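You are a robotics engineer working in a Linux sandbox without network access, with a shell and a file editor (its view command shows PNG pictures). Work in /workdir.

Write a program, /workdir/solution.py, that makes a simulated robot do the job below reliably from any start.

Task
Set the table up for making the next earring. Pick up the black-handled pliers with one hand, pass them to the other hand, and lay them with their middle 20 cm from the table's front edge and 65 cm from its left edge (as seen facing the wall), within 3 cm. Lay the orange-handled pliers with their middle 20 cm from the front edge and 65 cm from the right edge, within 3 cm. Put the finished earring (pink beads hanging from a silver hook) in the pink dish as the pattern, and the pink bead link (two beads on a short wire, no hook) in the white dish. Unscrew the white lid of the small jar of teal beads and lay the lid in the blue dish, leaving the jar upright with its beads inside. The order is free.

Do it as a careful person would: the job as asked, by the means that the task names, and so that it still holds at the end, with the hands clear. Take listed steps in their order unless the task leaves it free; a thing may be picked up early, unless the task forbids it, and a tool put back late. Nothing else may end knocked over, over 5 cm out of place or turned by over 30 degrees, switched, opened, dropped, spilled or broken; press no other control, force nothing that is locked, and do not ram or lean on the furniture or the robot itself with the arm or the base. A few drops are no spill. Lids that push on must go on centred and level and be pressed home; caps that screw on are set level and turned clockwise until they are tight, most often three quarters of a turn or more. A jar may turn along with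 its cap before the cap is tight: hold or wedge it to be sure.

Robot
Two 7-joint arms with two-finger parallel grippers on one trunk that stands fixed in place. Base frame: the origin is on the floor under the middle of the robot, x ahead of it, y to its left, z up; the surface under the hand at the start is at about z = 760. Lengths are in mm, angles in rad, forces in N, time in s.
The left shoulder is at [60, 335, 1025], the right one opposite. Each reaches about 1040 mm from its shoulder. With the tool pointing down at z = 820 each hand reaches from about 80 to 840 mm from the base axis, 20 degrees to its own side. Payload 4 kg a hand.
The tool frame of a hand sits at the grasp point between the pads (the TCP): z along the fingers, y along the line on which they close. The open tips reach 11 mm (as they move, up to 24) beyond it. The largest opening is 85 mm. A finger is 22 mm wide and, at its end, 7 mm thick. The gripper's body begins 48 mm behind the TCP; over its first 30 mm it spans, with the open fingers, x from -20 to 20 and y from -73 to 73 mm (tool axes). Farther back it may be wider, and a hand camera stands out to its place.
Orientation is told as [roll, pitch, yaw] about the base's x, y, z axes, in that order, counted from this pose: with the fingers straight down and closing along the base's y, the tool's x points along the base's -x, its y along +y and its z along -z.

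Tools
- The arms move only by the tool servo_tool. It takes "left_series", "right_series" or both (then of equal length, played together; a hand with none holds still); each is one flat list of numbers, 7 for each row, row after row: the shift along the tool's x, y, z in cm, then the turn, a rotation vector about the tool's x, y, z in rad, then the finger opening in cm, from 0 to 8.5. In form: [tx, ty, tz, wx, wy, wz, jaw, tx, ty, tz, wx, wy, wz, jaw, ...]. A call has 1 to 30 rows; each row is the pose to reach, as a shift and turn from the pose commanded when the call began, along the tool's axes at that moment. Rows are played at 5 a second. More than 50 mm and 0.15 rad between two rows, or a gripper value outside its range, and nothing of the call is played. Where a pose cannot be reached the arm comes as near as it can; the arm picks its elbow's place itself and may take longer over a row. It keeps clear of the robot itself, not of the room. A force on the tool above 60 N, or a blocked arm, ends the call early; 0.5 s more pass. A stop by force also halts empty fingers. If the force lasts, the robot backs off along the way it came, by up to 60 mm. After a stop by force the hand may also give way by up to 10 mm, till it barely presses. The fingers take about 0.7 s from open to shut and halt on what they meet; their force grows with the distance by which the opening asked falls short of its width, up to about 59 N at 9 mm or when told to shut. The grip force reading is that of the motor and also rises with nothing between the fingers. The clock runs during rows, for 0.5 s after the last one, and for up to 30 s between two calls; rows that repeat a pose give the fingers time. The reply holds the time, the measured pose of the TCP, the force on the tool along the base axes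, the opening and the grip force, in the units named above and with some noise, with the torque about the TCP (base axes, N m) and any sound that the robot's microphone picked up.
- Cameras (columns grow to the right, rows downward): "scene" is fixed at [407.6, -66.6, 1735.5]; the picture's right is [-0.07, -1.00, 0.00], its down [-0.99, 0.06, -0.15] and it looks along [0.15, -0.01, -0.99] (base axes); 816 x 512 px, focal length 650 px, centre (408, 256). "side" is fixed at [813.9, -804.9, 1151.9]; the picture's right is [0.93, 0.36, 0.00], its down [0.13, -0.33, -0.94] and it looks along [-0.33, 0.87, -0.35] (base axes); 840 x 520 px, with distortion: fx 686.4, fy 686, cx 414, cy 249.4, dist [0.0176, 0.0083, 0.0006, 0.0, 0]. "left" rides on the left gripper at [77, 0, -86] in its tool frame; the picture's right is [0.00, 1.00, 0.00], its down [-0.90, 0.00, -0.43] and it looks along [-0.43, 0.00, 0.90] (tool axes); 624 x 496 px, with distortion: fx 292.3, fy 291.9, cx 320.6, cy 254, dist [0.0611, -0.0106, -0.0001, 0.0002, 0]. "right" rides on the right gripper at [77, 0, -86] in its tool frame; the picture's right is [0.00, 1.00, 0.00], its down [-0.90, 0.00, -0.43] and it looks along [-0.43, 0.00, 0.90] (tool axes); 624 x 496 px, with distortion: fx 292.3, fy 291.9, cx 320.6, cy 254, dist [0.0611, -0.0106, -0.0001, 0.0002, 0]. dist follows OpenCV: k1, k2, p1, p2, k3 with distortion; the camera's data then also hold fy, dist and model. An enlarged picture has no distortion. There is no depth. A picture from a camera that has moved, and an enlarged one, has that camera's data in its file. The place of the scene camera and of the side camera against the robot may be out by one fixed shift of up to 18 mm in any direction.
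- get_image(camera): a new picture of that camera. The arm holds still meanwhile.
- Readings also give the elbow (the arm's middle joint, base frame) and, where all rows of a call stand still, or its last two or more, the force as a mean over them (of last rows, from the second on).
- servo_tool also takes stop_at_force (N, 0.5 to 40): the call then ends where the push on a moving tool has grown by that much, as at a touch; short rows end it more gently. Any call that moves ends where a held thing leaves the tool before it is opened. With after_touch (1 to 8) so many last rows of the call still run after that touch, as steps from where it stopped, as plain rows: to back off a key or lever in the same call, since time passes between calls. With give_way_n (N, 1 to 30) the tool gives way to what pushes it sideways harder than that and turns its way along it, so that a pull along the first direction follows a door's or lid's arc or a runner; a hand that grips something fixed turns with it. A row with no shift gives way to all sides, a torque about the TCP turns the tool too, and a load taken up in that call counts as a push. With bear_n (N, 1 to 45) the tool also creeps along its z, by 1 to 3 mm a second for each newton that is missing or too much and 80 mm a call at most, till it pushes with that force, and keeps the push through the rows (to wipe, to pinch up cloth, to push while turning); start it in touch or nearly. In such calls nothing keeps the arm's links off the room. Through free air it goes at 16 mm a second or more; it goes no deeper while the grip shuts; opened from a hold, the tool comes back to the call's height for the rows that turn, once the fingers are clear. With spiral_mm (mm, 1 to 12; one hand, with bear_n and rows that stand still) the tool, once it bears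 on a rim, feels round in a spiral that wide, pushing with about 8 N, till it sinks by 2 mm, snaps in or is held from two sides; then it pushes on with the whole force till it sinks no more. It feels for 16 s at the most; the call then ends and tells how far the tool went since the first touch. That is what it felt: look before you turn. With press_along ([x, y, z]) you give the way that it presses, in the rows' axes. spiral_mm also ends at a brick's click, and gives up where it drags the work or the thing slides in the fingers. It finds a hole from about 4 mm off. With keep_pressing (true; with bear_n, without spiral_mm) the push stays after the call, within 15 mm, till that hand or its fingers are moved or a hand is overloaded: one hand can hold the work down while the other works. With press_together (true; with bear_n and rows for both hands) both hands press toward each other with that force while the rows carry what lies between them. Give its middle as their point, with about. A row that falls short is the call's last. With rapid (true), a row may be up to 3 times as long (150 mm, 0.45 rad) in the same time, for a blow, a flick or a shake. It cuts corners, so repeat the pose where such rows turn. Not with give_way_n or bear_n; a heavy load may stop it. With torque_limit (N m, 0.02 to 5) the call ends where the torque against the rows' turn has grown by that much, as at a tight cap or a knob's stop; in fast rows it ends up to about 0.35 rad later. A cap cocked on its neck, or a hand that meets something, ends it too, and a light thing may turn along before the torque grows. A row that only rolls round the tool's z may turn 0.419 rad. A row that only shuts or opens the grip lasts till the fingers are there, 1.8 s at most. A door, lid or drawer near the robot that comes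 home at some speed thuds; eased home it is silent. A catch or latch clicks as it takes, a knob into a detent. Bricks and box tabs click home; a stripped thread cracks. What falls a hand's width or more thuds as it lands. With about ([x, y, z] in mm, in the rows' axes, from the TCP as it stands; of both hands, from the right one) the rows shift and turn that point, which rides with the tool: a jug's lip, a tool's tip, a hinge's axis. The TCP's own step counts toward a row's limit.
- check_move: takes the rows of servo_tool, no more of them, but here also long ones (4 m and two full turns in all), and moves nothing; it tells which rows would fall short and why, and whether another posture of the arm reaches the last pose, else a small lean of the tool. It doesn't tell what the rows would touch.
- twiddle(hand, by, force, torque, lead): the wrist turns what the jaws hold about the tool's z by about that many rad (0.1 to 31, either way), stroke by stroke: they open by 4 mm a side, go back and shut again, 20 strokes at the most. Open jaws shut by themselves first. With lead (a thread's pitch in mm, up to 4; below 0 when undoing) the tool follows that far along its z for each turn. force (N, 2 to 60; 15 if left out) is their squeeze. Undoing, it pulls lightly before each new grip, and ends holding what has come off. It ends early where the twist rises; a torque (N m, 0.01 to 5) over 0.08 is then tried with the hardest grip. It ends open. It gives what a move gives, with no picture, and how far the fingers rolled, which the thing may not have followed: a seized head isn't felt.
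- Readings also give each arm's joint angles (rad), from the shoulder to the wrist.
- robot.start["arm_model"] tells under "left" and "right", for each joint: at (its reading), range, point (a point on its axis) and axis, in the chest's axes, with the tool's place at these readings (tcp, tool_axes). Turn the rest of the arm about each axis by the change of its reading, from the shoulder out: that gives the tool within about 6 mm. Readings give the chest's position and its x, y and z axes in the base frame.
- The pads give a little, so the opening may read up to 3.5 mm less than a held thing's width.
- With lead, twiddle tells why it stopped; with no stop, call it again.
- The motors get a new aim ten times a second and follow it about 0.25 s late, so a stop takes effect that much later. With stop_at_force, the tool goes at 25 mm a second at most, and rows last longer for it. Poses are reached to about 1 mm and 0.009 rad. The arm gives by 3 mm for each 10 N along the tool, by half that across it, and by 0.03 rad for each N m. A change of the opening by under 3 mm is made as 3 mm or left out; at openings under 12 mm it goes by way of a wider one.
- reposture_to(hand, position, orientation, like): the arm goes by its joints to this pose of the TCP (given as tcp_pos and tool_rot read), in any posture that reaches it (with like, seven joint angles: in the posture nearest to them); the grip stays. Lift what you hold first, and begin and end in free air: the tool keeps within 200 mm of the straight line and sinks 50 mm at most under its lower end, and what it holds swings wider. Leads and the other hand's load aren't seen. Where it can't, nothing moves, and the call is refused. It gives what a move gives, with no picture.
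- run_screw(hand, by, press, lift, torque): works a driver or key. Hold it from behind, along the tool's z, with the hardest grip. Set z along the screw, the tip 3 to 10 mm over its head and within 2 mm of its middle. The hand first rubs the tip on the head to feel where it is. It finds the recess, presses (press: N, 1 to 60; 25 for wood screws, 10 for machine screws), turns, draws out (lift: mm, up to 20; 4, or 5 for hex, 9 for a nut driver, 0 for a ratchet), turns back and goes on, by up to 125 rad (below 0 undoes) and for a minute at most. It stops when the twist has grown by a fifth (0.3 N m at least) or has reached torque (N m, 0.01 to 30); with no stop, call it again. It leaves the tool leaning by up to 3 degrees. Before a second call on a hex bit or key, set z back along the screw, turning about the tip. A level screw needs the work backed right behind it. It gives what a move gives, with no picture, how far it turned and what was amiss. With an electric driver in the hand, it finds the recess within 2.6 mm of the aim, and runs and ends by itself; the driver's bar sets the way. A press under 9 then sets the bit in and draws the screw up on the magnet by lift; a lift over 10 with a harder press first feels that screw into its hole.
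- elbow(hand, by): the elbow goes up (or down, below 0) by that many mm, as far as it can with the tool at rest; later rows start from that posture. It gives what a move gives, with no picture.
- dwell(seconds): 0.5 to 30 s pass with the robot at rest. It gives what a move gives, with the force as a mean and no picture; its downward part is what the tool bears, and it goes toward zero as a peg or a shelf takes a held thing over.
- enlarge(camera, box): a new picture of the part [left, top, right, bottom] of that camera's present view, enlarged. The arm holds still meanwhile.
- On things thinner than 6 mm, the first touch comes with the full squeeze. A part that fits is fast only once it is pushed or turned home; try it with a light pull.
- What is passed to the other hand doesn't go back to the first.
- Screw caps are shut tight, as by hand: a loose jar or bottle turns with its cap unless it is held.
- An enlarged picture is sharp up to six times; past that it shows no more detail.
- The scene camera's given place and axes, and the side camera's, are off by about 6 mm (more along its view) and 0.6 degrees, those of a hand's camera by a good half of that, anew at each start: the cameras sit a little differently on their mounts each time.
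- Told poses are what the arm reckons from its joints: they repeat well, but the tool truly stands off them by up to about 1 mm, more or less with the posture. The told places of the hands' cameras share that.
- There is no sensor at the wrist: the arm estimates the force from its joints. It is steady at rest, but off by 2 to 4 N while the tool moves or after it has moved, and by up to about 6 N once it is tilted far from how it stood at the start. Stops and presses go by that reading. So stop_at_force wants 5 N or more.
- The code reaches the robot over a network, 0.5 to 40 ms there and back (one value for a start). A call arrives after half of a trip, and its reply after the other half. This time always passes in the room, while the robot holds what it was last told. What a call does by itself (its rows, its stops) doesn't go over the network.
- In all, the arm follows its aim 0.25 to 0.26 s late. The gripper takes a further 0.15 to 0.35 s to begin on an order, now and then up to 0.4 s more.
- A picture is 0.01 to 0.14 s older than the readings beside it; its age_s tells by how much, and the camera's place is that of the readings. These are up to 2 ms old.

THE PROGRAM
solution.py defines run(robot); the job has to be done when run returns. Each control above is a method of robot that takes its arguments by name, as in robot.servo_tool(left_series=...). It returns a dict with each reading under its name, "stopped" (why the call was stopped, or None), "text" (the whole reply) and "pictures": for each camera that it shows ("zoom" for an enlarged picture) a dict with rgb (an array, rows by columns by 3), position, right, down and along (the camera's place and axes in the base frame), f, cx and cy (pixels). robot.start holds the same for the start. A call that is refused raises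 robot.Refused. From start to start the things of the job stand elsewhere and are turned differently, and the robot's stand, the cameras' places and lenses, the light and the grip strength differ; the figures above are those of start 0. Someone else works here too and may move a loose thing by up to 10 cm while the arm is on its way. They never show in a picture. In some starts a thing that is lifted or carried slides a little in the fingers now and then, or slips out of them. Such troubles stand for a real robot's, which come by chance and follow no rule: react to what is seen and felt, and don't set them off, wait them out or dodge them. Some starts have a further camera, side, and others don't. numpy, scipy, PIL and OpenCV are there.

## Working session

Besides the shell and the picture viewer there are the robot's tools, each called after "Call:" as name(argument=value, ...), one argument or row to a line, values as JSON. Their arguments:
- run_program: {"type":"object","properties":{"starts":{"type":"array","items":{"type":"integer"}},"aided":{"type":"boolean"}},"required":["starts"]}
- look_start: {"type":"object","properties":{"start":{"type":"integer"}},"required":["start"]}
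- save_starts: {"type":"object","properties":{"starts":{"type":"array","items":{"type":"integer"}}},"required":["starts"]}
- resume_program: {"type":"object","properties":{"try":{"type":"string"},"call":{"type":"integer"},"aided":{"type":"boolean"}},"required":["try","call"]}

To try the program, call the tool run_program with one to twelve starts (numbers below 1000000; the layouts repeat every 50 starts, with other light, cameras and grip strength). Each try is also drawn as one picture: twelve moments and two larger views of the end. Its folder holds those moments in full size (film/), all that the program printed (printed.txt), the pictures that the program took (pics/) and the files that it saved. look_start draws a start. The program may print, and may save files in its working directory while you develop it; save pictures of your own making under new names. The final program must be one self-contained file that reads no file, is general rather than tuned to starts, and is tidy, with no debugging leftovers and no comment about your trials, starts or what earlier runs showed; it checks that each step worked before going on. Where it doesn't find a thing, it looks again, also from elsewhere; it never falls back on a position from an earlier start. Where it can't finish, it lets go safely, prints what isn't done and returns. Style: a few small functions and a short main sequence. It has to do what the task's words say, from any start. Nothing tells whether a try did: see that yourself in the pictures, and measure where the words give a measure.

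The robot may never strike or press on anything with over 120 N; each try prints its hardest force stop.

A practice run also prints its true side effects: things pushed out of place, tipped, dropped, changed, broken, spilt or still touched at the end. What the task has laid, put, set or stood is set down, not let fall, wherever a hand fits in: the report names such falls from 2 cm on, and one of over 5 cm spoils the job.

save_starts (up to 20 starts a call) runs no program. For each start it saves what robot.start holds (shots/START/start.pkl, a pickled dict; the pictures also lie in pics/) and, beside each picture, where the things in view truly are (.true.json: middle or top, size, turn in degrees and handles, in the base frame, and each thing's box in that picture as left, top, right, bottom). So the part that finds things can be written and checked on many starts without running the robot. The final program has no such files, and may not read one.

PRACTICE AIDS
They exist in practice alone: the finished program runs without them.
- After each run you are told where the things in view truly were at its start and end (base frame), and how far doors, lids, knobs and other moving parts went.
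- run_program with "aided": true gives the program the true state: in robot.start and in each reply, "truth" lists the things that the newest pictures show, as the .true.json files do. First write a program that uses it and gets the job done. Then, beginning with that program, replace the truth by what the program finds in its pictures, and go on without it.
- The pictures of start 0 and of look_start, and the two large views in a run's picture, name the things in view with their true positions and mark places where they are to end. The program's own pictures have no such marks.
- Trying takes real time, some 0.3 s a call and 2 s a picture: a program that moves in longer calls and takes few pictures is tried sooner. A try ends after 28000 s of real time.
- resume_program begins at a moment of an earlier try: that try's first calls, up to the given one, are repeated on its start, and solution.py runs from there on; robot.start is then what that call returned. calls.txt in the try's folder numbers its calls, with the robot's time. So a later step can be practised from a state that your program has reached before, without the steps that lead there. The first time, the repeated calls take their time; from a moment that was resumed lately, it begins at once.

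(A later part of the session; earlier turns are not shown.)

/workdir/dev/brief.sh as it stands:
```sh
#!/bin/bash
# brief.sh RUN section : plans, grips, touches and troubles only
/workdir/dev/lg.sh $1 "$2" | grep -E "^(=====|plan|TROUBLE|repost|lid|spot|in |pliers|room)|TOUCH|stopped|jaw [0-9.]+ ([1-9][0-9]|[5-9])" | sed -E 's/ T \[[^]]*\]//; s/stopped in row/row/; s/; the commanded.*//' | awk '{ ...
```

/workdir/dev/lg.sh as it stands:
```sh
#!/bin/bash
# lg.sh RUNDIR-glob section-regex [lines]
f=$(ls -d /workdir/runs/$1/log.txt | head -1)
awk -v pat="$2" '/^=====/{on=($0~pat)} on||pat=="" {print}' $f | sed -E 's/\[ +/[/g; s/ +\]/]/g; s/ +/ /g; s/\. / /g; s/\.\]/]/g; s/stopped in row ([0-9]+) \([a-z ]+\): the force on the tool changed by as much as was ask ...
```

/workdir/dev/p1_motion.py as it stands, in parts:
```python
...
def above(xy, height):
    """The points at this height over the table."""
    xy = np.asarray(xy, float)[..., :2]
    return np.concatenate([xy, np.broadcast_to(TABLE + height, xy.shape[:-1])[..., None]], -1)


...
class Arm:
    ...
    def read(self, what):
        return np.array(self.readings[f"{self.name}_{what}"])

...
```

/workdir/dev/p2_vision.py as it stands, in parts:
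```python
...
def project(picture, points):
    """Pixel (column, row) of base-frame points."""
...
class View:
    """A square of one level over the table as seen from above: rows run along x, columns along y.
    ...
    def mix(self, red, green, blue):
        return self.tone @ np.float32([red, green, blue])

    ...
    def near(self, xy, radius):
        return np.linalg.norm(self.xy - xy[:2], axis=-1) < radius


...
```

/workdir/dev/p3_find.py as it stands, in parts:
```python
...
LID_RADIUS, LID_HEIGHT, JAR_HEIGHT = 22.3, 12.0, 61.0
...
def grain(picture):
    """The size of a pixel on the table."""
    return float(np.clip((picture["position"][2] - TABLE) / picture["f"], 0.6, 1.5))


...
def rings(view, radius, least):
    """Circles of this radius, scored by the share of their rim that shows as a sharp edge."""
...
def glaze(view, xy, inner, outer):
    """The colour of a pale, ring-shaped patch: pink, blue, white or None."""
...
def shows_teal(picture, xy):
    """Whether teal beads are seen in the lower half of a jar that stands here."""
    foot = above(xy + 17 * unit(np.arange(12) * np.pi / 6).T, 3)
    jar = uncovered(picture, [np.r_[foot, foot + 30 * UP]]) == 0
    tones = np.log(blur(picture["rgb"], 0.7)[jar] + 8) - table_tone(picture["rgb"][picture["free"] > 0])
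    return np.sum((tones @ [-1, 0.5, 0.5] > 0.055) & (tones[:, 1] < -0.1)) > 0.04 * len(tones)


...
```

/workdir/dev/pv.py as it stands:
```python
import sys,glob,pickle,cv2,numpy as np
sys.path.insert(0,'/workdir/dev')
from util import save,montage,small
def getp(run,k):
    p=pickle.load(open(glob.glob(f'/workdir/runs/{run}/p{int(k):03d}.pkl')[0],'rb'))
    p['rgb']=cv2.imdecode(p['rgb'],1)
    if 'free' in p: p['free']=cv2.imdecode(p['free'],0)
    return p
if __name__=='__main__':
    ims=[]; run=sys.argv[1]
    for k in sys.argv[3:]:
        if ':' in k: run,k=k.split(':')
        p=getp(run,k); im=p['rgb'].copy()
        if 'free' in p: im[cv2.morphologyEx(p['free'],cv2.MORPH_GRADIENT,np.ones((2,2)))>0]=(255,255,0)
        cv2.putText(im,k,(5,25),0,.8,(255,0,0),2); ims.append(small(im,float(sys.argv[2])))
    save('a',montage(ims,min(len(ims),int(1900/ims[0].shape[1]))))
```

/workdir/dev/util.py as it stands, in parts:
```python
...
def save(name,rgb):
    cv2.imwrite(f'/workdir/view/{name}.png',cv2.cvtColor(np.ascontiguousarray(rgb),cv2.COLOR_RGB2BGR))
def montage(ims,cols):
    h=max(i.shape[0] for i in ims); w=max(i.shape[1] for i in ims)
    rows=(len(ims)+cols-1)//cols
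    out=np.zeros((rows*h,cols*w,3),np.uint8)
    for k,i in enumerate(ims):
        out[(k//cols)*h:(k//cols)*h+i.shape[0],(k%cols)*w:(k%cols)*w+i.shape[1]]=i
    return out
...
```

Call:
run_program(
  starts=[7,3,4,6,8,9,12,13,15,18,20,21],
)

```text
start 7: the program ran to its end; ended at 443 s after 329 calls; force stops 0; side effects: none; picture: runs/015_start7/film.png
truly, at the start (base frame, mm): flat-nose pliers middle [739.0, 86.0, 765.0], turned -90.0 degrees; work table top [650.0, 150.0, 760.0], turned -90.0 degrees; round-nose pliers middle [662.0, 32.0, 766.0], turned -90.0 degrees; bead earring middle [910.0, 265.0, 761.0], turned -48.0 degrees; sorting dish middle [710.0, -110.0, 772.0], turned -90.0 degrees; bead link middle [694.0, 246.0, 763.0], turned 114.0 degrees; sorting dish middle [438.0, -184.0, 772.0], turned 7.0 degrees; teal bead jar middle [480.0, -90.0, 789.0], turned -90.0 degrees; sorting dish middle [453.0, 181.0, 772.0], turned -7.0 degrees; jar lid middle [480.0, -90.0, 815.0], turned -90.0 degrees; steel bangle middle [650.0, -185.0, 762.0], turned -90.0 degrees; brass bangle middle [620.0, -270.0, 762.0], turned -90.0 degrees; sponge middle [580.0, -380.0, 776.0]; gift box lid middle [770.0, -210.0, 781.0], turned -90.0 degrees; round-nose pliers handle middle [636.0, 28.0, 766.0], turned to -0.0 degrees (shut 0.0, open 15.0); ear hook middle [605.0, 226.0, 761.0], turned -29.0 degrees
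truly, at the end (base frame, mm): flat-nose pliers middle [440.0, 248.0, 765.0], turned -145.0 degrees; work table top [650.0, 150.0, 760.0], turned -90.0 degrees; round-nose pliers middle [457.0, 49.0, 766.0], turned -103.0 degrees; bead earring middle [718.0, -105.0, 765.0], turned 48.0 degrees; sorting dish middle [710.0, -110.0, 772.0], turned -90.0 degrees; bead link middle [438.0, -183.0, 767.0], turned 30.0 degrees; sorting dish middle [438.0, -184.0, 772.0], turned 7.0 degrees; teal bead jar middle [482.0, -91.0, 789.0], turned -90.0 degrees; sorting dish middle [452.0, 181.0, 772.0], turned -7.0 degrees; water jug middle [630.0, -525.0, 832.0], turned -70.0 degrees; kitchen scale tare button middle [524.0, 715.0, 779.0], slid to -0.0 (shut 0.0, open 2.0); sponge middle [580.0, -380.0, 776.0]; head pin middle [572.0, 364.0, 761.0], turned 164.0 degrees; head pin middle [576.0, 363.0, 761.0], turned 169.0 degrees; head pin middle [581.0, 363.0, 761.0], turned 174.0 degrees; head pin middle [585.0, 366.0, 761.0], turned 178.0 degrees
truly, parts that move: round-nose pliers handle turns from 0 (shut) to 15 (open) degrees: -0 at the start, -0 to -0 on the way, -0 at the end; kitchen scale tare button slides from 0 (shut) to 2 (open) mm: -0 at the start, -0 to -0 on the way, -0 at the end; cleaner start key slides from 0 (shut) to 2 (open) mm: -0 at the start, -0 to -0 on the way, -0 at the end; bead drop turns from -125 (shut) to 125 (open) degrees: -101.7 at the start, -125 to -6.3 on the way, -6.3 at the end; flat-nose pliers handle turns from 0 (shut) to 24 (open) degrees: -0 at the start, -0 to -0 on the way, -0 at the end
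trouble: stopped in row 6 (left hand): the held thing left the tool; 
trouble: with this hold there is no room for the hand

start 3: the program ran to its end; ended at 378 s after 275 calls; force stops 0; side effects: none; picture: runs/015_start3/film.png
truly, at the start (base frame, mm): flat-nose pliers middle [789.0, -14.0, 765.0], turned -90.0 degrees; work table top [700.0, 50.0, 760.0], turned -90.0 degrees; round-nose pliers middle [652.0, -70.0, 766.0], turned -90.0 degrees; bead earring middle [583.0, 226.0, 761.0], turned -166.0 degrees; sorting dish middle [760.0, -210.0, 772.0], turned -90.0 degrees; bead link middle [744.0, 146.0, 763.0], turned 114.0 degrees; sorting dish middle [422.0, -257.0, 772.0], turned -1.0 degrees; teal bead jar middle [530.0, -190.0, 789.0], turned -90.0 degrees; sorting dish middle [405.0, -56.0, 772.0], turned -177.0 degrees; jar lid middle [530.0, -190.0, 815.0], turned -90.0 degrees; ear hook middle [655.0, 126.0, 761.0], turned -29.0 degrees; bead drop middle [593.0, 236.0, 763.0], turned to -101.7 degrees (shut -125.0, open 125.0); ear hook middle [671.0, 100.0, 761.0], turned -5.0 degrees; ear hook middle [670.0, 95.0, 761.0], turned -92.0 degrees; ear hook middle [643.0, 205.0, 761.0], turned -35.0 degrees; ear hook middle [671.0, 69.0, 761.0], turned 9.0 degrees
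truly, at the end (base frame, mm): flat-nose pliers middle [501.0, 159.0, 765.0], turned 68.0 degrees; work table top [700.0, 50.0, 760.0], turned -90.0 degrees; round-nose pliers middle [508.0, -49.0, 766.0], turned -73.0 degrees; bead earring middle [751.0, -215.0, 765.0], turned 161.0 degrees; sorting dish middle [760.0, -210.0, 772.0], turned -90.0 degrees; bead link middle [426.0, -253.0, 767.0], turned 48.0 degrees; sorting dish middle [422.0, -257.0, 772.0], turned -1.0 degrees; teal bead jar middle [530.0, -188.0, 789.0], turned -75.0 degrees; sorting dish middle [406.0, -56.0, 772.0], turned -177.0 degrees; sponge middle [630.0, -480.0, 776.0]; water jug middle [680.0, -625.0, 832.0], turned -70.0 degrees; brass bangle middle [670.0, -370.0, 762.0], turned -90.0 degrees; steel bangle middle [700.0, -285.0, 762.0], turned -90.0 degrees
truly, parts that move: bead drop turns from -125 (shut) to 125 (open) degrees: -101.7 at the start, -125 to -101.7 on the way, -123.9 at the end; round-nose pliers handle turns from 0 (shut) to 15 (open) degrees: -0 at the start, -0 to -0 on the way, -0 at the end; kitchen scale tare button slides from 0 (shut) to 2 (open) mm: -0 at the start, -0 to -0 on the way, -0 at the end; cleaner start key slides from 0 (shut) to 2 (open) mm: -0 at the start, -0 to -0 on the way, -0 at the end; pin end turns from 0 (shut) to 85 (open) degrees: -0 at the start, -0 to -0 on the way, -0 at the end; pin end turns from 0 (shut) to 85 (open) degrees: -0 at the start, -0 to -0 on the way, -0 at the end; pin end turns from 0 (shut) to 85 (open) degrees: -0 at the start, -0 to -0 on the way, -0 at the end; pin end turns from 0 (shut) to 85 (open) degrees: -0 at the start, -0 to -0 on the way, -0 at the end

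start 4: the program ran to its end; ended at 349 s after 268 calls; force stops 0; side effects: none; picture: runs/015_start4/film.png
truly, at the start (base frame, mm): flat-nose pliers middle [739.0, 36.0, 765.0], turned -90.0 degrees; work table top [650.0, 100.0, 760.0], turned -90.0 degrees; round-nose pliers middle [642.0, 21.0, 766.0], turned -90.0 degrees; bead earring middle [522.0, 126.0, 761.0], turned 0.0 degrees; sorting dish middle [710.0, -160.0, 772.0], turned -90.0 degrees; bead link middle [694.0, 196.0, 763.0], turned 114.0 degrees; sorting dish middle [600.0, -150.0, 772.0], turned -90.0 degrees; teal bead jar middle [480.0, -140.0, 789.0], turned -90.0 degrees; sorting dish middle [393.0, 169.0, 772.0], turned -48.0 degrees; jar lid middle [480.0, -140.0, 815.0], turned -90.0 degrees; brass bangle middle [620.0, -320.0, 762.0], turned -90.0 degrees; sponge middle [580.0, -430.0, 776.0]; steel bangle middle [650.0, -235.0, 762.0], turned -90.0 degrees; bead drop middle [510.0, 119.0, 763.0], turned to -101.7 degrees (shut -125.0, open 125.0); ear hook middle [593.0, 255.0, 761.0], turned -35.0 degrees; ear hook middle [605.0, 176.0, 761.0], turned -29.0 degrees
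truly, at the end (base frame, mm): flat-nose pliers middle [452.0, 215.0, 765.0], turned 142.0 degrees; work table top [650.0, 100.0, 760.0], turned -90.0 degrees; round-nose pliers middle [456.0, -3.0, 766.0], turned -114.0 degrees; bead earring middle [708.0, -159.0, 768.0], turned -137.0 degrees; sorting dish middle [710.0, -160.0, 772.0], turned -90.0 degrees; bead link middle [602.0, -149.0, 767.0], turned 64.0 degrees; sorting dish middle [600.0, -150.0, 772.0], turned -90.0 degrees; teal bead jar middle [478.0, -139.0, 789.0], turned -90.0 degrees; sorting dish middle [392.0, 168.0, 772.0], turned -48.0 degrees; kitchen scale tare button middle [524.0, 665.0, 779.0], slid to -0.0 (shut 0.0, open 2.0); water jug middle [630.0, -575.0, 832.0], turned -70.0 degrees; sponge middle [580.0, -430.0, 776.0]; kitchen scale middle [610.0, 720.0, 769.0], turned -90.0 degrees; brass bangle middle [620.0, -320.0, 762.0], turned -90.0 degrees; head pin middle [568.0, 314.0, 761.0], turned 160.0 degrees; head pin middle [572.0, 314.0, 761.0], turned 164.0 degrees
truly, parts that move: bead drop turns from -125 (shut) to 125 (open) degrees: -101.7 at the start, -101.7 to -7.9 on the way, -8.7 at the end; kitchen scale tare button slides from 0 (shut) to 2 (open) mm: -0 at the start, -0 to -0 on the way, -0 at the end; round-nose pliers handle turns from 0 (shut) to 15 (open) degrees: -0 at the start, -0 to -0 on the way, -0 at the end; pin end turns from 0 (shut) to 85 (open) degrees: -0 at the start, -0 to -0 on the way, -0 at the end; flat-nose pliers handle turns from 0 (shut) to 24 (open) degrees: -0 at the start, -0 to -0 on the way, -0 at the end

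start 6: the program ran to its end; ended at 376 s after 282 calls; force stops 0; side effects: none; picture: runs/015_start6/film.png
truly, at the start (base frame, mm): flat-nose pliers middle [789.0, 86.0, 765.0], turned -90.0 degrees; work table top [700.0, 150.0, 760.0], turned -90.0 degrees; round-nose pliers middle [677.0, 80.0, 766.0], turned -90.0 degrees; bead earring middle [602.0, 129.0, 761.0], turned -137.0 degrees; sorting dish middle [667.0, -59.0, 772.0], turned 79.0 degrees; bead link middle [744.0, 246.0, 763.0], turned 114.0 degrees; sorting dish middle [561.0, -187.0, 772.0], turned 37.0 degrees; teal bead jar middle [530.0, -90.0, 789.0], turned -90.0 degrees; sorting dish middle [383.0, 234.0, 772.0], turned 93.0 degrees; jar lid middle [530.0, -90.0, 815.0], turned -90.0 degrees; bead drop middle [606.0, 143.0, 763.0], turned to -101.7 degrees (shut -125.0, open 125.0); ear hook middle [643.0, 305.0, 761.0], turned -35.0 degrees; ear hook middle [655.0, 226.0, 761.0], turned -29.0 degrees; ear hook middle [671.0, 200.0, 761.0], turned -5.0 degrees; ear hook middle [670.0, 195.0, 761.0], turned -92.0 degrees; ear hook middle [683.0, 287.0, 761.0], turned -151.0 degrees
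truly, at the end (base frame, mm): flat-nose pliers middle [499.0, 259.0, 765.0], turned 82.0 degrees; work table top [700.0, 150.0, 760.0], turned -90.0 degrees; round-nose pliers middle [506.0, 46.0, 766.0], turned -102.0 degrees; bead earring middle [657.0, -64.0, 765.0], turned 162.0 degrees; sorting dish middle [667.0, -59.0, 772.0], turned 79.0 degrees; bead link middle [561.0, -189.0, 767.0], turned 34.0 degrees; sorting dish middle [561.0, -187.0, 772.0], turned 37.0 degrees; teal bead jar middle [535.0, -92.0, 789.0], turned -91.0 degrees; sorting dish middle [385.0, 233.0, 772.0], turned 94.0 degrees; water jug middle [680.0, -525.0, 832.0], turned -70.0 degrees; sponge middle [630.0, -380.0, 776.0]; brass bangle middle [670.0, -270.0, 762.0], turned -90.0 degrees; jar lid middle [385.0, 231.0, 770.0], turned 176.0 degrees; ear hook middle [643.0, 305.0, 761.0], turned -35.0 degrees; flat-nose pliers handle middle [500.0, 220.0, 764.0], turned to -0.0 degrees (shut 0.0, open 24.0)
truly, parts that move: bead drop turns from -125 (shut) to 125 (open) degrees: -101.7 at the start, -125 to -101.7 on the way, -124.6 at the end; round-nose pliers handle turns from 0 (shut) to 15 (open) degrees: -0 at the start, -0 to -0 on the way, -0 at the end; kitchen scale tare button slides from 0 (shut) to 2 (open) mm: -0 at the start, -0 to -0 on the way, -0 at the end; cleaner start key slides from 0 (shut) to 2 (open) mm: -0 at the start, -0 to -0 on the way, -0 at the end; flat-nose pliers handle turns from 0 (shut) to 24 (open) degrees: -0 at the start, -0 to -0 on the way, -0 at the end
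trouble: stopped in row 4 (right hand): the held thing left the tool;

start 8: the program ran to its end; ended at 347 s after 258 calls; force stops 0; side effects: none; picture: runs/015_start8/film.png
truly, at the start (base frame, mm): flat-nose pliers middle [739.0, 86.0, 765.0], turned -90.0 degrees; work table top [650.0, 150.0, 760.0], turned -90.0 degrees; round-nose pliers middle [611.0, 53.0, 766.0], turned -90.0 degrees; bead earring middle [684.0, 195.0, 761.0], turned -105.0 degrees; sorting dish middle [637.0, -71.0, 772.0], turned -100.0 degrees; bead link middle [694.0, 246.0, 763.0], turned 114.0 degrees; sorting dish middle [400.0, -208.0, 772.0], turned 89.0 degrees; teal bead jar middle [480.0, -90.0, 789.0], turned -90.0 degrees; sorting dish middle [365.0, 54.0, 772.0], turned -88.0 degrees; jar lid middle [480.0, -90.0, 815.0], turned -90.0 degrees; steel bangle middle [650.0, -185.0, 762.0], turned -90.0 degrees; brass bangle middle [620.0, -270.0, 762.0], turned -90.0 degrees; round-nose pliers handle middle [585.0, 49.0, 766.0], turned to -0.0 degrees (shut 0.0, open 15.0); ear hook middle [593.0, 305.0, 761.0], turned -35.0 degrees; head pin middle [568.0, 364.0, 761.0], turned 160.0 degrees; head pin middle [572.0, 364.0, 761.0], turned 164.0 degrees
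truly, at the end (base frame, mm): flat-nose pliers middle [452.0, 262.0, 765.0], turned 80.0 degrees; work table top [650.0, 150.0, 760.0], turned -90.0 degrees; round-nose pliers middle [457.0, 52.0, 766.0], turned -70.0 degrees; bead earring middle [633.0, -71.0, 768.0], turned -142.0 degrees; sorting dish middle [637.0, -71.0, 772.0], turned -100.0 degrees; bead link middle [400.0, -208.0, 767.0], turned 43.0 degrees; sorting dish middle [400.0, -208.0, 772.0], turned 89.0 degrees; teal bead jar middle [479.0, -92.0, 789.0], turned -90.0 degrees; sorting dish middle [366.0, 53.0, 772.0], turned -88.0 degrees; water jug middle [630.0, -525.0, 832.0], turned -70.0 degrees; sponge middle [580.0, -380.0, 776.0]; head pin middle [568.0, 364.0, 761.0], turned 160.0 degrees; head pin middle [572.0, 364.0, 761.0], turned 164.0 degrees; head pin middle [576.0, 363.0, 761.0], turned 169.0 degrees; head pin middle [581.0, 363.0, 761.0], turned 174.0 degrees; head pin middle [585.0, 366.0, 761.0], turned 178.0 degrees
truly, parts that move: round-nose pliers handle turns from 0 (shut) to 15 (open) degrees: -0 at the start, -0 to -0 on the way, -0 at the end; kitchen scale tare button slides from 0 (shut) to 2 (open) mm: -0 at the start, -0 to -0 on the way, -0 at the end; cleaner start key slides from 0 (shut) to 2 (open) mm: -0 at the start, -0 to -0 on the way, -0 at the end; cleaner time key slides from 0 (shut) to 2 (open) mm: -0 at the start, -0 to -0 on the way, -0 at the end; bead drop turns from -125 (shut) to 125 (open) degrees: -101.7 at the start, -101.7 to -3.7 on the way, -3.7 at the end; flat-nose pliers handle turns from 0 (shut) to 24 (open) degrees: -0 at the start, -0 to -0 on the way, -0 at the end

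start 9: the program ran to its end; ended at 377 s after 278 calls; force stops 0; side effects: none; picture: runs/015_start9/film.png
truly, at the start (base frame, mm): flat-nose pliers middle [839.0, -14.0, 765.0], turned -90.0 degrees; work table top [750.0, 50.0, 760.0], turned -90.0 degrees; round-nose pliers middle [672.0, -70.0, 766.0], turned -90.0 degrees; sorting dish middle [810.0, -210.0, 772.0], turned -90.0 degrees; bead link middle [794.0, 146.0, 763.0], turned 114.0 degrees; sorting dish middle [547.0, -295.0, 772.0], turned -176.0 degrees; teal bead jar middle [580.0, -190.0, 789.0], turned -90.0 degrees; sorting dish middle [396.0, -24.0, 772.0], turned 101.0 degrees; jar lid middle [580.0, -190.0, 815.0], turned -90.0 degrees; round-nose pliers handle middle [646.0, -74.0, 766.0], turned to -0.0 degrees (shut 0.0, open 15.0); steel bangle middle [750.0, -285.0, 762.0], turned -90.0 degrees; brass bangle middle [720.0, -370.0, 762.0], turned -90.0 degrees; sponge middle [680.0, -480.0, 776.0]; ear hook middle [705.0, 126.0, 761.0], turned -29.0 degrees; ear hook middle [693.0, 205.0, 761.0], turned -35.0 degrees; bead drop middle [744.0, 29.0, 763.0], turned to -101.7 degrees (shut -125.0, open 125.0)
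truly, at the end (base frame, mm): flat-nose pliers middle [556.0, 160.0, 765.0], turned 51.0 degrees; work table top [750.0, 50.0, 760.0], turned -90.0 degrees; round-nose pliers middle [548.0, -44.0, 766.0], turned 22.0 degrees; sorting dish middle [810.0, -210.0, 772.0], turned -90.0 degrees; bead link middle [546.0, -297.0, 767.0], turned 46.0 degrees; sorting dish middle [547.0, -295.0, 772.0], turned -176.0 degrees; teal bead jar middle [579.0, -186.0, 789.0], turned -89.0 degrees; sorting dish middle [396.0, -24.0, 772.0], turned 101.0 degrees; sponge middle [680.0, -480.0, 776.0]; water jug middle [730.0, -625.0, 832.0], turned -70.0 degrees; kitchen scale middle [710.0, 670.0, 769.0], turned -90.0 degrees; brass bangle middle [720.0, -370.0, 762.0], turned -90.0 degrees
truly, parts that move: round-nose pliers handle turns from 0 (shut) to 15 (open) degrees: -0 at the start, -0 to -0 on the way, -0 at the end; bead drop turns from -125 (shut) to 125 (open) degrees: -101.7 at the start, -101.7 to 0.3 on the way, -6.4 at the end; kitchen scale tare button slides from 0 (shut) to 2 (open) mm: -0 at the start, -0 to -0 on the way, -0 at the end; flat-nose pliers handle turns from 0 (shut) to 24 (open) degrees: -0 at the start, -0 to -0 on the way, -0 at the end; hook eye turns from 0 (shut) to 70 (open) degrees: -0 at the start, -0 to -0 on the way, -0 at the end; pin end turns from 0 (shut) to 85 (open) degrees: -0 at the start, -0 to -0 on the way, 0 at the end

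start 12: the program ran to its end; ended at 422 s after 314 calls; force stops 0; side effects: none; picture: runs/015_start12/film.png
truly, at the start (base frame, mm): flat-nose pliers middle [789.0, -14.0, 765.0], turned -90.0 degrees; work table top [700.0, 50.0, 760.0], turned -90.0 degrees; round-nose pliers middle [644.0, -42.0, 766.0], turned -90.0 degrees; bead earring middle [580.0, 51.0, 761.0], turned 169.0 degrees; sorting dish middle [760.0, -210.0, 772.0], turned -90.0 degrees; bead link middle [744.0, 146.0, 763.0], turned 114.0 degrees; sorting dish middle [473.0, -290.0, 772.0], turned 64.0 degrees; teal bead jar middle [530.0, -190.0, 789.0], turned -90.0 degrees; sorting dish middle [387.0, 133.0, 772.0], turned -70.0 degrees; jar lid middle [530.0, -190.0, 815.0], turned -90.0 degrees; ear hook middle [643.0, 205.0, 761.0], turned -35.0 degrees; head pin middle [635.0, 266.0, 761.0], turned 178.0 degrees; head pin middle [639.0, 263.0, 761.0], turned -178.0 degrees; head pin middle [647.0, 263.0, 761.0], turned -169.0 degrees; ear hook middle [655.0, 126.0, 761.0], turned -29.0 degrees; head pin middle [651.0, 265.0, 761.0], turned -165.0 degrees
truly, at the end (base frame, mm): flat-nose pliers middle [513.0, 151.0, 765.0], turned -12.0 degrees; work table top [700.0, 50.0, 760.0], turned -90.0 degrees; round-nose pliers middle [506.0, -51.0, 766.0], turned -115.0 degrees; bead earring middle [756.0, -203.0, 766.0], turned 34.0 degrees; sorting dish middle [760.0, -210.0, 772.0], turned -90.0 degrees; bead link middle [473.0, -290.0, 767.0], turned 40.0 degrees; sorting dish middle [473.0, -290.0, 772.0], turned 64.0 degrees; teal bead jar middle [531.0, -190.0, 789.0], turned -89.0 degrees; sorting dish middle [386.0, 133.0, 772.0], turned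 -70.0 degrees; kitchen scale tare button middle [574.0, 615.0, 779.0], slid to -0.0 (shut 0.0, open 2.0); sponge middle [630.0, -480.0, 776.0]; water jug middle [680.0, -625.0, 832.0], turned -70.0 degrees; kitchen scale middle [660.0, 670.0, 769.0], turned -90.0 degrees; brass bangle middle [670.0, -370.0, 762.0], turned -90.0 degrees; steel bangle middle [700.0, -285.0, 762.0], turned -90.0 degrees
truly, parts that move: kitchen scale tare button slides from 0 (shut) to 2 (open) mm: -0 at the start, -0 to -0 on the way, -0 at the end; round-nose pliers handle turns from 0 (shut) to 15 (open) degrees: -0 at the start, -0 to -0 on the way, -0 at the end; cleaner start key slides from 0 (shut) to 2 (open) mm: -0 at the start, -0 to -0 on the way, -0 at the end; resin lamp key slides from 0 (shut) to 2 (open) mm: -0 at the start, -0 to -0 on the way, -0 at the end; bead drop turns from -125 (shut) to 125 (open) degrees: -101.7 at the start, -101.7 to -5.5 on the way, -8 at the end; flat-nose pliers handle turns from 0 (shut) to 24 (open) degrees: -0 at the start, -0 to -0 on the way, -0 at the end; pin end turns from 0 (shut) to 85 (open) degrees: -0 at the start, -0 to -0 on the way, 0 at the end
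trouble: a pose is out of reach

start 13: the program ran to its end; ended at 424 s after 314 calls; force stops 0; side effects: none; picture: runs/015_start13/film.png
truly, at the start (base frame, mm): flat-nose pliers middle [789.0, 36.0, 765.0], turned -90.0 degrees; work table top [700.0, 100.0, 760.0], turned -90.0 degrees; round-nose pliers middle [649.0, 18.0, 766.0], turned -90.0 degrees; sorting dish middle [760.0, -160.0, 772.0], turned -90.0 degrees; bead link middle [744.0, 196.0, 763.0], turned 114.0 degrees; sorting dish middle [508.0, -233.0, 772.0], turned 2.0 degrees; teal bead jar middle [530.0, -140.0, 789.0], turned -90.0 degrees; sorting dish middle [474.0, 47.0, 772.0], turned 10.0 degrees; jar lid middle [530.0, -140.0, 815.0], turned -90.0 degrees; ear hook middle [655.0, 176.0, 761.0], turned -29.0 degrees; ear hook middle [642.0, 255.0, 761.0], turned -35.0 degrees; round-nose pliers handle middle [623.0, 14.0, 766.0], turned to -0.0 degrees (shut 0.0, open 15.0); head pin middle [643.0, 314.0, 761.0], turned -174.0 degrees; head pin middle [647.0, 313.0, 761.0], turned -169.0 degrees; flat-nose pliers handle middle [784.0, 75.0, 764.0], turned to -0.0 degrees (shut 0.0, open 24.0); heart charm middle [810.0, 9.0, 770.0], turned -172.0 degrees
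truly, at the end (base frame, mm): flat-nose pliers middle [504.0, 211.0, 765.0], turned 67.0 degrees; work table top [700.0, 100.0, 760.0], turned -90.0 degrees; round-nose pliers middle [497.0, 7.0, 766.0], turned -13.0 degrees; sorting dish middle [760.0, -160.0, 772.0], turned -90.0 degrees; bead link middle [507.0, -235.0, 767.0], turned 46.0 degrees; sorting dish middle [508.0, -233.0, 772.0], turned 2.0 degrees; teal bead jar middle [529.0, -136.0, 789.0], turned -89.0 degrees; sorting dish middle [462.0, 64.0, 772.0], turned 11.0 degrees; kitchen scale tare button middle [574.0, 665.0, 779.0], slid to -0.0 (shut 0.0, open 2.0); sponge middle [630.0, -430.0, 776.0]; water jug middle [680.0, -575.0, 832.0], turned -70.0 degrees; kitchen scale middle [660.0, 720.0, 769.0], turned -90.0 degrees; brass bangle middle [670.0, -320.0, 762.0], turned -90.0 degrees
truly, parts that move: round-nose pliers handle turns from 0 (shut) to 15 (open) degrees: -0 at the start, -0 to -0 on the way, -0 at the end; flat-nose pliers handle turns from 0 (shut) to 24 (open) degrees: -0 at the start, -0 to -0 on the way, -0 at the end; kitchen scale tare button slides from 0 (shut) to 2 (open) mm: -0 at the start, -0 to -0 on the way, -0 at the end; bead drop turns from -125 (shut) to 125 (open) degrees: -101.7 at the start, -125 to -101.7 on the way, -124.3 at the end; phone side button slides from 0 (shut) to 1 (open) mm: -0 at the start, -0 to -0 on the way, -0 at the end; top right findings cabinet drawer slides from 0 (shut) to 117 (open) mm: 0 at the start, 0 to 0 on the way, 0 at the end; middle right findings cabinet drawer slides from 0 (shut) to 117 (open) mm: 0 at the start, 0 to 0 on the way, 0 at the end; top middle findings cabinet drawer slides from 0 (shut) to 117 (open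) mm: 0 at the start, 0 to 0 on the way, 0 at the end
trouble: stopped in row 4 (right hand): the held thing left the tool;

start 15: the program ran to its end; ended at 424 s after 324 calls; force stops 0; side effects: none; picture: runs/015_start15/film.png
truly, at the start (base frame, mm): flat-nose pliers middle [789.0, 36.0, 765.0], turned -90.0 degrees; work table top [700.0, 100.0, 760.0], turned -90.0 degrees; round-nose pliers middle [585.0, 26.0, 766.0], turned -90.0 degrees; bead earring middle [675.0, 25.0, 761.0], turned 82.0 degrees; sorting dish middle [760.0, -160.0, 772.0], turned -90.0 degrees; bead link middle [744.0, 196.0, 763.0], turned 114.0 degrees; sorting dish middle [563.0, -248.0, 772.0], turned 143.0 degrees; teal bead jar middle [530.0, -140.0, 789.0], turned -90.0 degrees; sorting dish middle [479.0, 19.0, 772.0], turned 119.0 degrees; jar lid middle [530.0, -140.0, 815.0], turned -90.0 degrees; steel bangle middle [700.0, -235.0, 762.0], turned -90.0 degrees; brass bangle middle [670.0, -320.0, 762.0], turned -90.0 degrees; round-nose pliers handle middle [559.0, 22.0, 766.0], turned to -0.0 degrees (shut 0.0, open 15.0); sponge middle [630.0, -430.0, 776.0]; bead drop middle [681.0, 12.0, 763.0], turned to -101.7 degrees (shut -125.0, open 125.0); gift box lid middle [820.0, -260.0, 781.0], turned -90.0 degrees
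truly, at the end (base frame, mm): flat-nose pliers middle [502.0, 209.0, 765.0], turned 68.0 degrees; work table top [700.0, 100.0, 760.0], turned -90.0 degrees; round-nose pliers middle [512.0, -11.0, 766.0], turned -88.0 degrees; sorting dish middle [760.0, -160.0, 772.0], turned -90.0 degrees; bead link middle [566.0, -245.0, 767.0], turned 32.0 degrees; sorting dish middle [563.0, -248.0, 772.0], turned 143.0 degrees; teal bead jar middle [531.0, -141.0, 789.0], turned -90.0 degrees; sorting dish middle [436.0, 30.0, 772.0], turned 124.0 degrees; kitchen scale tare button middle [574.0, 665.0, 779.0], slid to -0.0 (shut 0.0, open 2.0); sponge middle [630.0, -430.0, 776.0]; water jug middle [680.0, -575.0, 832.0], turned -70.0 degrees; kitchen scale middle [660.0, 720.0, 769.0], turned -90.0 degrees; brass bangle middle [670.0, -320.0, 762.0], turned -90.0 degrees
truly, parts that move: round-nose pliers handle turns from 0 (shut) to 15 (open) degrees: -0 at the start, -0 to -0 on the way, -0 at the end; bead drop turns from -125 (shut) to 125 (open) degrees: -101.7 at the start, -101.7 to -0.7 on the way, -14.2 at the end; kitchen scale tare button slides from 0 (shut) to 2 (open) mm: -0 at the start, -0 to -0 on the way, -0 at the end; cleaner start key slides from 0 (shut) to 2 (open) mm: -0 at the start, -0 to -0 on the way, -0 at the end; flat-nose pliers handle turns from 0 (shut) to 24 (open) degrees: -0 at the start, -0 to -0 on the way, -0 at the end; phone side button slides from 0 (shut) to 1 (open) mm: -0 at the start, -0 to -0 on the way, -0 at the end; pin end turns from 0 (shut) to 85 (open) degrees: -0 at the start, -0 to -0 on the way, -0 at the end; middle right findings cabinet drawer slides from 0 (shut) to 117 (open) mm: 0 at the start, 0 to 0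 on the way, 0 at the end
trouble: a pose is out of reach

start 18: the program ran to its end; ended at 350 s after 265 calls; force stops 0; side effects: none; picture: runs/015_start18/film.png
truly, at the start (base frame, mm): flat-nose pliers middle [839.0, 36.0, 765.0], turned -90.0 degrees; work table top [750.0, 100.0, 760.0], turned -90.0 degrees; round-nose pliers middle [717.0, -7.0, 766.0], turned -90.0 degrees; sorting dish middle [810.0, -160.0, 772.0], turned -90.0 degrees; bead link middle [794.0, 196.0, 763.0], turned 114.0 degrees; sorting dish middle [618.0, -236.0, 772.0], turned -146.0 degrees; teal bead jar middle [580.0, -140.0, 789.0], turned -90.0 degrees; sorting dish middle [401.0, 25.0, 772.0], turned 80.0 degrees; jar lid middle [580.0, -140.0, 815.0], turned -90.0 degrees; brass bangle middle [720.0, -320.0, 762.0], turned -90.0 degrees; steel bangle middle [750.0, -235.0, 762.0], turned -90.0 degrees; sponge middle [680.0, -430.0, 776.0]; round-nose pliers handle middle [691.0, -11.0, 766.0], turned to -0.0 degrees (shut 0.0, open 15.0); bead drop middle [671.0, 39.0, 763.0], turned to -101.7 degrees (shut -125.0, open 125.0)
truly, at the end (base frame, mm): flat-nose pliers middle [557.0, 214.0, 765.0], turned 64.0 degrees; work table top [750.0, 100.0, 760.0], turned -90.0 degrees; round-nose pliers middle [558.0, -2.0, 766.0], turned -103.0 degrees; sorting dish middle [810.0, -160.0, 772.0], turned -90.0 degrees; bead link middle [617.0, -235.0, 767.0], turned 59.0 degrees; sorting dish middle [618.0, -236.0, 772.0], turned -146.0 degrees; teal bead jar middle [581.0, -138.0, 789.0], turned -87.0 degrees; sorting dish middle [402.0, 26.0, 772.0], turned 79.0 degrees; kitchen scale tare button middle [624.0, 665.0, 779.0], slid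 to -0.0 (shut 0.0, open 2.0); sponge middle [680.0, -430.0, 776.0]; water jug middle [730.0, -575.0, 832.0], turned -70.0 degrees; kitchen scale middle [710.0, 720.0, 769.0], turned -90.0 degrees; brass bangle middle [720.0, -320.0, 762.0], turned -90.0 degrees
truly, parts that move: round-nose pliers handle turns from 0 (shut) to 15 (open) degrees: -0 at the start, -0 to -0 on the way, -0 at the end; bead drop turns from -125 (shut) to 125 (open) degrees: -101.7 at the start, -101.7 to 2.8 on the way, -3.1 at the end; kitchen scale tare button slides from 0 (shut) to 2 (open) mm: -0 at the start, -0 to -0 on the way, -0 at the end; flat-nose pliers handle turns from 0 (shut) to 24 (open) degrees: -0 at the start, -0 to 0.1 on the way, -0 at the end; pin end turns from 0 (shut) to 85 (open) degrees: 0 at the start, 0 to 0 on the way, 0 at the end

start 20: the program ran to its end; ended at 818 s after 620 calls; force stops 0; side effects: none; picture: runs/015_start20/film.png
truly, at the start (base frame, mm): flat-nose pliers middle [739.0, 36.0, 765.0], turned -90.0 degrees; work table top [650.0, 100.0, 760.0], turned -90.0 degrees; round-nose pliers middle [615.0, 27.0, 766.0], turned -90.0 degrees; bead earring middle [753.0, 129.0, 761.0], turned 129.0 degrees; sorting dish middle [556.0, -224.0, 772.0], turned 9.0 degrees; bead link middle [694.0, 196.0, 763.0], turned 114.0 degrees; sorting dish middle [396.0, -144.0, 772.0], turned -104.0 degrees; teal bead jar middle [480.0, -140.0, 789.0], turned -90.0 degrees; sorting dish middle [518.0, -12.0, 772.0], turned 102.0 degrees; jar lid middle [480.0, -140.0, 815.0], turned -90.0 degrees; steel bangle middle [650.0, -235.0, 762.0], turned -90.0 degrees; brass bangle middle [620.0, -320.0, 762.0], turned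 -90.0 degrees; round-nose pliers handle middle [589.0, 23.0, 766.0], turned to -0.0 degrees (shut 0.0, open 15.0); sponge middle [580.0, -430.0, 776.0]; gift box lid middle [770.0, -260.0, 781.0], turned -90.0 degrees; heart charm middle [750.0, -72.0, 770.0], turned 20.0 degrees
truly, at the end (base frame, mm): flat-nose pliers middle [451.0, 209.0, 765.0], turned 82.0 degrees; work table top [650.0, 100.0, 760.0], turned -90.0 degrees; round-nose pliers middle [443.0, -10.0, 766.0], turned -114.0 degrees; bead earring middle [560.0, -222.0, 765.0], turned 25.0 degrees; sorting dish middle [556.0, -224.0, 772.0], turned 9.0 degrees; bead link middle [397.0, -144.0, 767.0], turned 36.0 degrees; sorting dish middle [396.0, -144.0, 772.0], turned -104.0 degrees; teal bead jar middle [480.0, -140.0, 789.0], turned -90.0 degrees; sorting dish middle [518.0, -12.0, 772.0], turned 102.0 degrees; kitchen scale tare button middle [524.0, 665.0, 779.0], slid to -0.0 (shut 0.0, open 2.0); water jug middle [630.0, -575.0, 832.0], turned -70.0 degrees; sponge middle [580.0, -430.0, 776.0]; kitchen scale middle [610.0, 720.0, 769.0], turned -90.0 degrees; brass bangle middle [620.0, -320.0, 762.0], turned -90.0 degrees; bead drop middle [564.0, -239.0, 767.0], turned to 0.9 degrees (shut -125.0, open 125.0); jar lid middle [480.0, -140.0, 815.0], turned -90.0 degrees
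truly, parts that move: round-nose pliers handle turns from 0 (shut) to 15 (open) degrees: -0 at the start, -0 to -0 on the way, -0 at the end; kitchen scale tare button slides from 0 (shut) to 2 (open) mm: -0 at the start, -0 to -0 on the way, -0 at the end; cleaner start key slides from 0 (shut) to 2 (open) mm: -0 at the start, -0 to -0 on the way, -0 at the end; bead drop turns from -125 (shut) to 125 (open) degrees: -101.7 at the start, -101.7 to 0.9 on the way, 0.9 at the end; flat-nose pliers handle turns from 0 (shut) to 24 (open) degrees: -0 at the start, -0 to -0 on the way, -0 at the end; pin end turns from 0 (shut) to 85 (open) degrees: -0 at the start, -0 to -0 on the way, -0 at the end; pin end turns from 0 (shut) to 85 (open) degrees: 0 at the start, 0 to 0 on the way, 0 at the end; pin end turns from 0 (shut) to 85 (open) degrees: 0 at the start, 0 to 0 on the way, 0 at the end
trouble: the fingers closed on nothing
trouble: the jar was not found
trouble: the jar was not found
trouble: the jar was not found
trouble: the jar was not found
trouble: the jar was not found
trouble: the jar was not found
trouble: the jar was not found
trouble: the jar was not found
trouble: the jar was not found
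trouble: the jar was not found
trouble: the jar was not found
trouble: the jar was not found
trouble: the jar was not found
trouble: the jar was not found
Not done: unscrew the lid and lay it in the blue dish

start 21: the program ran to its end; ended at 376 s after 272 calls; force stops 0; side effects: none; picture: runs/015_start21/film.png
truly, at the start (base frame, mm): flat-nose pliers middle [789.0, -14.0, 765.0], turned -90.0 degrees; work table top [700.0, 50.0, 760.0], turned -90.0 degrees; round-nose pliers middle [615.0, -67.0, 766.0], turned -90.0 degrees; sorting dish middle [760.0, -210.0, 772.0], turned -90.0 degrees; bead link middle [744.0, 146.0, 763.0], turned 114.0 degrees; sorting dish middle [610.0, -204.0, 772.0], turned -85.0 degrees; teal bead jar middle [530.0, -190.0, 789.0], turned -90.0 degrees; sorting dish middle [387.0, 190.0, 772.0], turned 1.0 degrees; jar lid middle [530.0, -190.0, 815.0], turned -90.0 degrees; bead drop middle [584.0, 180.0, 763.0], turned to -101.7 degrees (shut -125.0, open 125.0); brass bangle middle [670.0, -370.0, 762.0], turned -90.0 degrees; sponge middle [630.0, -480.0, 776.0]; steel bangle middle [700.0, -285.0, 762.0], turned -90.0 degrees; round-nose pliers handle middle [589.0, -71.0, 766.0], turned to -0.0 degrees (shut 0.0, open 15.0); gift box lid middle [820.0, -310.0, 781.0], turned -90.0 degrees; water jug middle [680.0, -625.0, 832.0], turned -70.0 degrees
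truly, at the end (base frame, mm): flat-nose pliers middle [501.0, 158.0, 765.0], turned 69.0 degrees; work table top [700.0, 50.0, 760.0], turned -90.0 degrees; round-nose pliers middle [505.0, -54.0, 766.0], turned -117.0 degrees; bead earring middle [764.0, -207.0, 765.0], turned 53.0 degrees; sorting dish middle [760.0, -210.0, 772.0], turned -90.0 degrees; bead link middle [611.0, -205.0, 767.0], turned 53.0 degrees; sorting dish middle [610.0, -204.0, 772.0], turned -85.0 degrees; teal bead jar middle [533.0, -191.0, 789.0], turned -89.0 degrees; sorting dish middle [386.0, 190.0, 772.0], turned 1.0 degrees; kitchen scale tare button middle [574.0, 615.0, 779.0], slid to -0.0 (shut 0.0, open 2.0); sponge middle [630.0, -480.0, 776.0]; water jug middle [680.0, -625.0, 832.0], turned -70.0 degrees; kitchen scale middle [660.0, 670.0, 769.0], turned -90.0 degrees; brass bangle middle [670.0, -370.0, 762.0], turned -90.0 degrees; steel bangle middle [700.0, -285.0, 762.0], turned -90.0 degrees
truly, parts that move: bead drop turns from -125 (shut) to 125 (open) degrees: -101.7 at the start, -101.7 to -7.9 on the way, -22.1 at the end; round-nose pliers handle turns from 0 (shut) to 15 (open) degrees: -0 at the start, -0 to -0 on the way, -0 at the end; kitchen scale tare button slides from 0 (shut) to 2 (open) mm: -0 at the start, -0 to -0 on the way, -0 at the end; cleaner start key slides from 0 (shut) to 2 (open) mm: -0 at the start, -0 to -0 on the way, -0 at the end; cleaner time key slides from 0 (shut) to 2 (open) mm: -0 at the start, -0 to -0 on the way, -0 at the end; flat-nose pliers handle turns from 0 (shut) to 24 (open) degrees: -0 at the start, -0 to -0 on the way, -0 at the end; pin end turns from 0 (shut) to 85 (open) degrees: -0 at the start, -0 to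 -0 on the way, 0 at the end; hook eye turns from 0 (shut) to 70 (open) degrees: -0 at the start, -0 to -0 on the way, -0 at the end
```

```bash
cd /workdir/dev; grep -n stock ../runs/015_start20/log.txt; W=130 ./lg.sh 015_start20 unscrew | grep -E "^(pic|glance|spot|TROUBLE)" | paste - - - | cut -c1-200 | head -30;  C=150 ./brief.sh 015_start20 "earring|link|pliers" | grep -B5 -A3 TROUBLE
```

```text
26:stock {'pink dish': [556.0, -206.0], 'white dish': [397.0, -128.0], 'blue dish': [520.0, 6.0], 'black pliers': [762.0, 84.0], 'orange pliers': [606.0, 67.0], 'jar': [480.0, -124.0]}
671:stock {'pink dish': [556.0, -206.0], 'white dish': [398.0, -126.0], 'blue dish': [518.0, 6.0], 'black pliers': [426.0, 197.0], 'orange pliers': [444.0, 32.0]}
745:stock {'pink dish': [556.0, -206.0], 'white dish': [398.0, -126.0], 'blue dish': [518.0, 6.0], 'black pliers': [426.0, 197.0], 'orange pliers': [444.0, 32.0]}
pic 45	glance left [517 -11] [('blue dish', [518.9, -11.4], 0.61)]	spot blue dish [([518.9, -11.4], 0, 0.61)]
pic 46	glance right [480 -124] [('white dish', [396.2, -144.5], 0.68), ('blue dish', [516.9, -13.7], 0.54), ('pink dish', [555.1, -223.9]	spot jar []
pic 47	pic 48	glance right [480 -124] [('white dish', [395.9, -144.2], 0.67), ('blue dish', [517.0, -13.8], 0.58), ('pink dish', [554.2, -223.4]
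spot jar []	pic 49	glance right [619 -280] [('pink dish', [555.5, -224.2], 0.68)]
spot jar []	pic 50	glance right [640 -203] [('pink dish', [555.5, -223.8], 0.64)]
spot jar []	pic 51	glance left [432 209] []
spot jar []	pic 52	glance left [642 209] []
spot jar []	pic 53	glance left [852 209] []
spot jar []	pic 54	glance left [432 -11] [('blue dish', [519.1, -12.3], 0.65), ('white dish', [397.5, -144.9], 0.5)]
spot jar [([480.9, -142.5], 0, 0.44)]	pic 55	glance right [481 -143] [('white dish', [396.1, -144.8], 0.68), ('blue dish', [516.8, -14.8], 0.58), ('pink dish', [554.1, -224.3]
spot jar []	pic 56	glance right [642 -11] [('blue dish', [518.5, -12.5], 0.63)]
spot jar []	pic 57	glance right [852 -11] []
spot jar []	pic 58	glance left [432 429] []
spot jar []	pic 59	glance left [642 429] []
spot jar []	pic 60	glance left [852 429] []
spot jar []	pic 61	glance right [432 -231] [('pink dish', [554.1, -224.6], 0.61), ('white dish', [395.8, -145.1], 0.55)]
spot jar [([475.3, -153.6], 0, 0.36), ([479.2, -138.8], 0, 0.36)]	pic 62	glance right [475 -154] [('white dish', [396.3, -145.0], 0.68), ('pink dish', [554.6, -224.1], 0.61), ('blue dish', [517.4, -14
spot jar []	pic 63	glance right [642 -231] [('pink dish', [555.7, -224.3], 0.68)]
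spot jar []	pic 64	glance right [852 -231] []
spot jar []	pic 65	glance right [742 -341] []
spot jar []	pic 66	glance right [532 -341] [('pink dish', [554.6, -226.1], 0.59)]
spot jar []	pic 67	glance right [742 -121] []
spot jar []	pic 68	glance right [532 -121] [('pink dish', [554.9, -224.1], 0.64), ('white dish', [396.6, -144.2], 0.63), ('blue dish', [516.9, -13.8]
spot jar []	pic 69	glance right [742 99] []
spot jar []	pic 70	glance right [532 99] [('blue dish', [516.8, -11.5], 0.6)]
spot jar []	pic 71	glance left [742 319] []
spot jar []	pic 72	glance left [532 319] []
spot jar []	pic 73	glance left [742 539] []
spot jar []	pic 74	glance left [532 539] []
spot jar []	TROUBLE the jar was not found	pic 75
plan 0.90 left [0.4 0.9 0] [3.39 0.25 5.7 16.5] [767.8 123.8] 123
spot earring [([767.9, 123.7], 123, 0.99)]
plan 1.00 left [0.9 2.2 0] [3.64 0.15 5.7 19] [767.9 123.7] 123
 44.6 left [771.3 119.8 785.6] [-0.7 -0.1 5.8] [-29 8 -0] F [-0.7 1.6 0.7] jaw 19.6 0.1 [0.5 1.21 0.06] TOUCH 16 
 47.2 left [771.4 119.6 786.1] [0 0 0.5] [-29 8 -0] F [-0.3 0.8 0.2] jaw 3.0 48.5 [0.5 1.21 0.06] 
TROUBLE the fingers closed on nothing
spot earring [([761.8, 130.8], 116, 0.99)]
plan 0.88 left [1.5 -0 0] [3.14 0.15 5.7 14] [761.8 130.8] 116
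spot earring [([762.2, 130.2], 115, 0.99)]
```

```bash
cd /workdir/dev; cat > t9.py <<'E'
import re,glob,os
from pv import *
exec(''.join(open(f'/workdir/dev/{f}').read() for f in sorted(os.listdir('/workdir/dev')) if f[0]=='p' and f[1].isdigit() and f.endswith('.py')))
log=lambda *a:None
ims=[]
xy=np.array([480.,-140])
for k in (46,55,54,61):
    p=getp('015_start20',k); v=View(p,xy,60,grain(p),JAR_HEIGHT)
    rs=rings(v,LID_RADIUS,0.2)
    print(k,[(np.round(s.xy-xy).tolist(),round(float(s.score),2),glaze(v,s.xy,0,19),round(float(v.mix(0,1,0)[v.near(s.xy,19)].mean()),2),bool(shows_teal(p,s.xy))) for s in rs])
    c=project(p,above(xy,35)).astype(int); im=p['rgb'][max(c[1]-100,0):c[1]+100,max(c[0]-100,0):c[0]+100]
    ims.append(cv2.resize(im,None,fx=2,fy=2))
save('a',montage(ims,4))
E
python t9.py
```

```text
46 [([-1.0, 1.0], 0.51, 'white', -0.04, False), ([3.0, -27.0], 0.22, 'white', -0.1, True), ([27.0, 57.0], 0.2, 'blue', -0.56, True), ([-55.0, -27.0], 0.2, 'white', -0.01, False)]
55 [([-1.0, -0.0], 0.51, 'white', -0.09, False), ([30.0, 56.0], 0.29, 'blue', -0.43, True), ([3.0, -32.0], 0.22, 'white', -0.15, True)]
54 [([1.0, -2.0], 0.42, 'white', 0.29, True), ([2.0, 19.0], 0.3, 'white', 0.03, True), ([52.0, 16.0], 0.22, None, -0.52, False)]
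61 [([-5.0, -13.0], 0.35, 'white', -0.0, True), ([-1.0, 1.0], 0.35, 'white', -0.02, True)]
```

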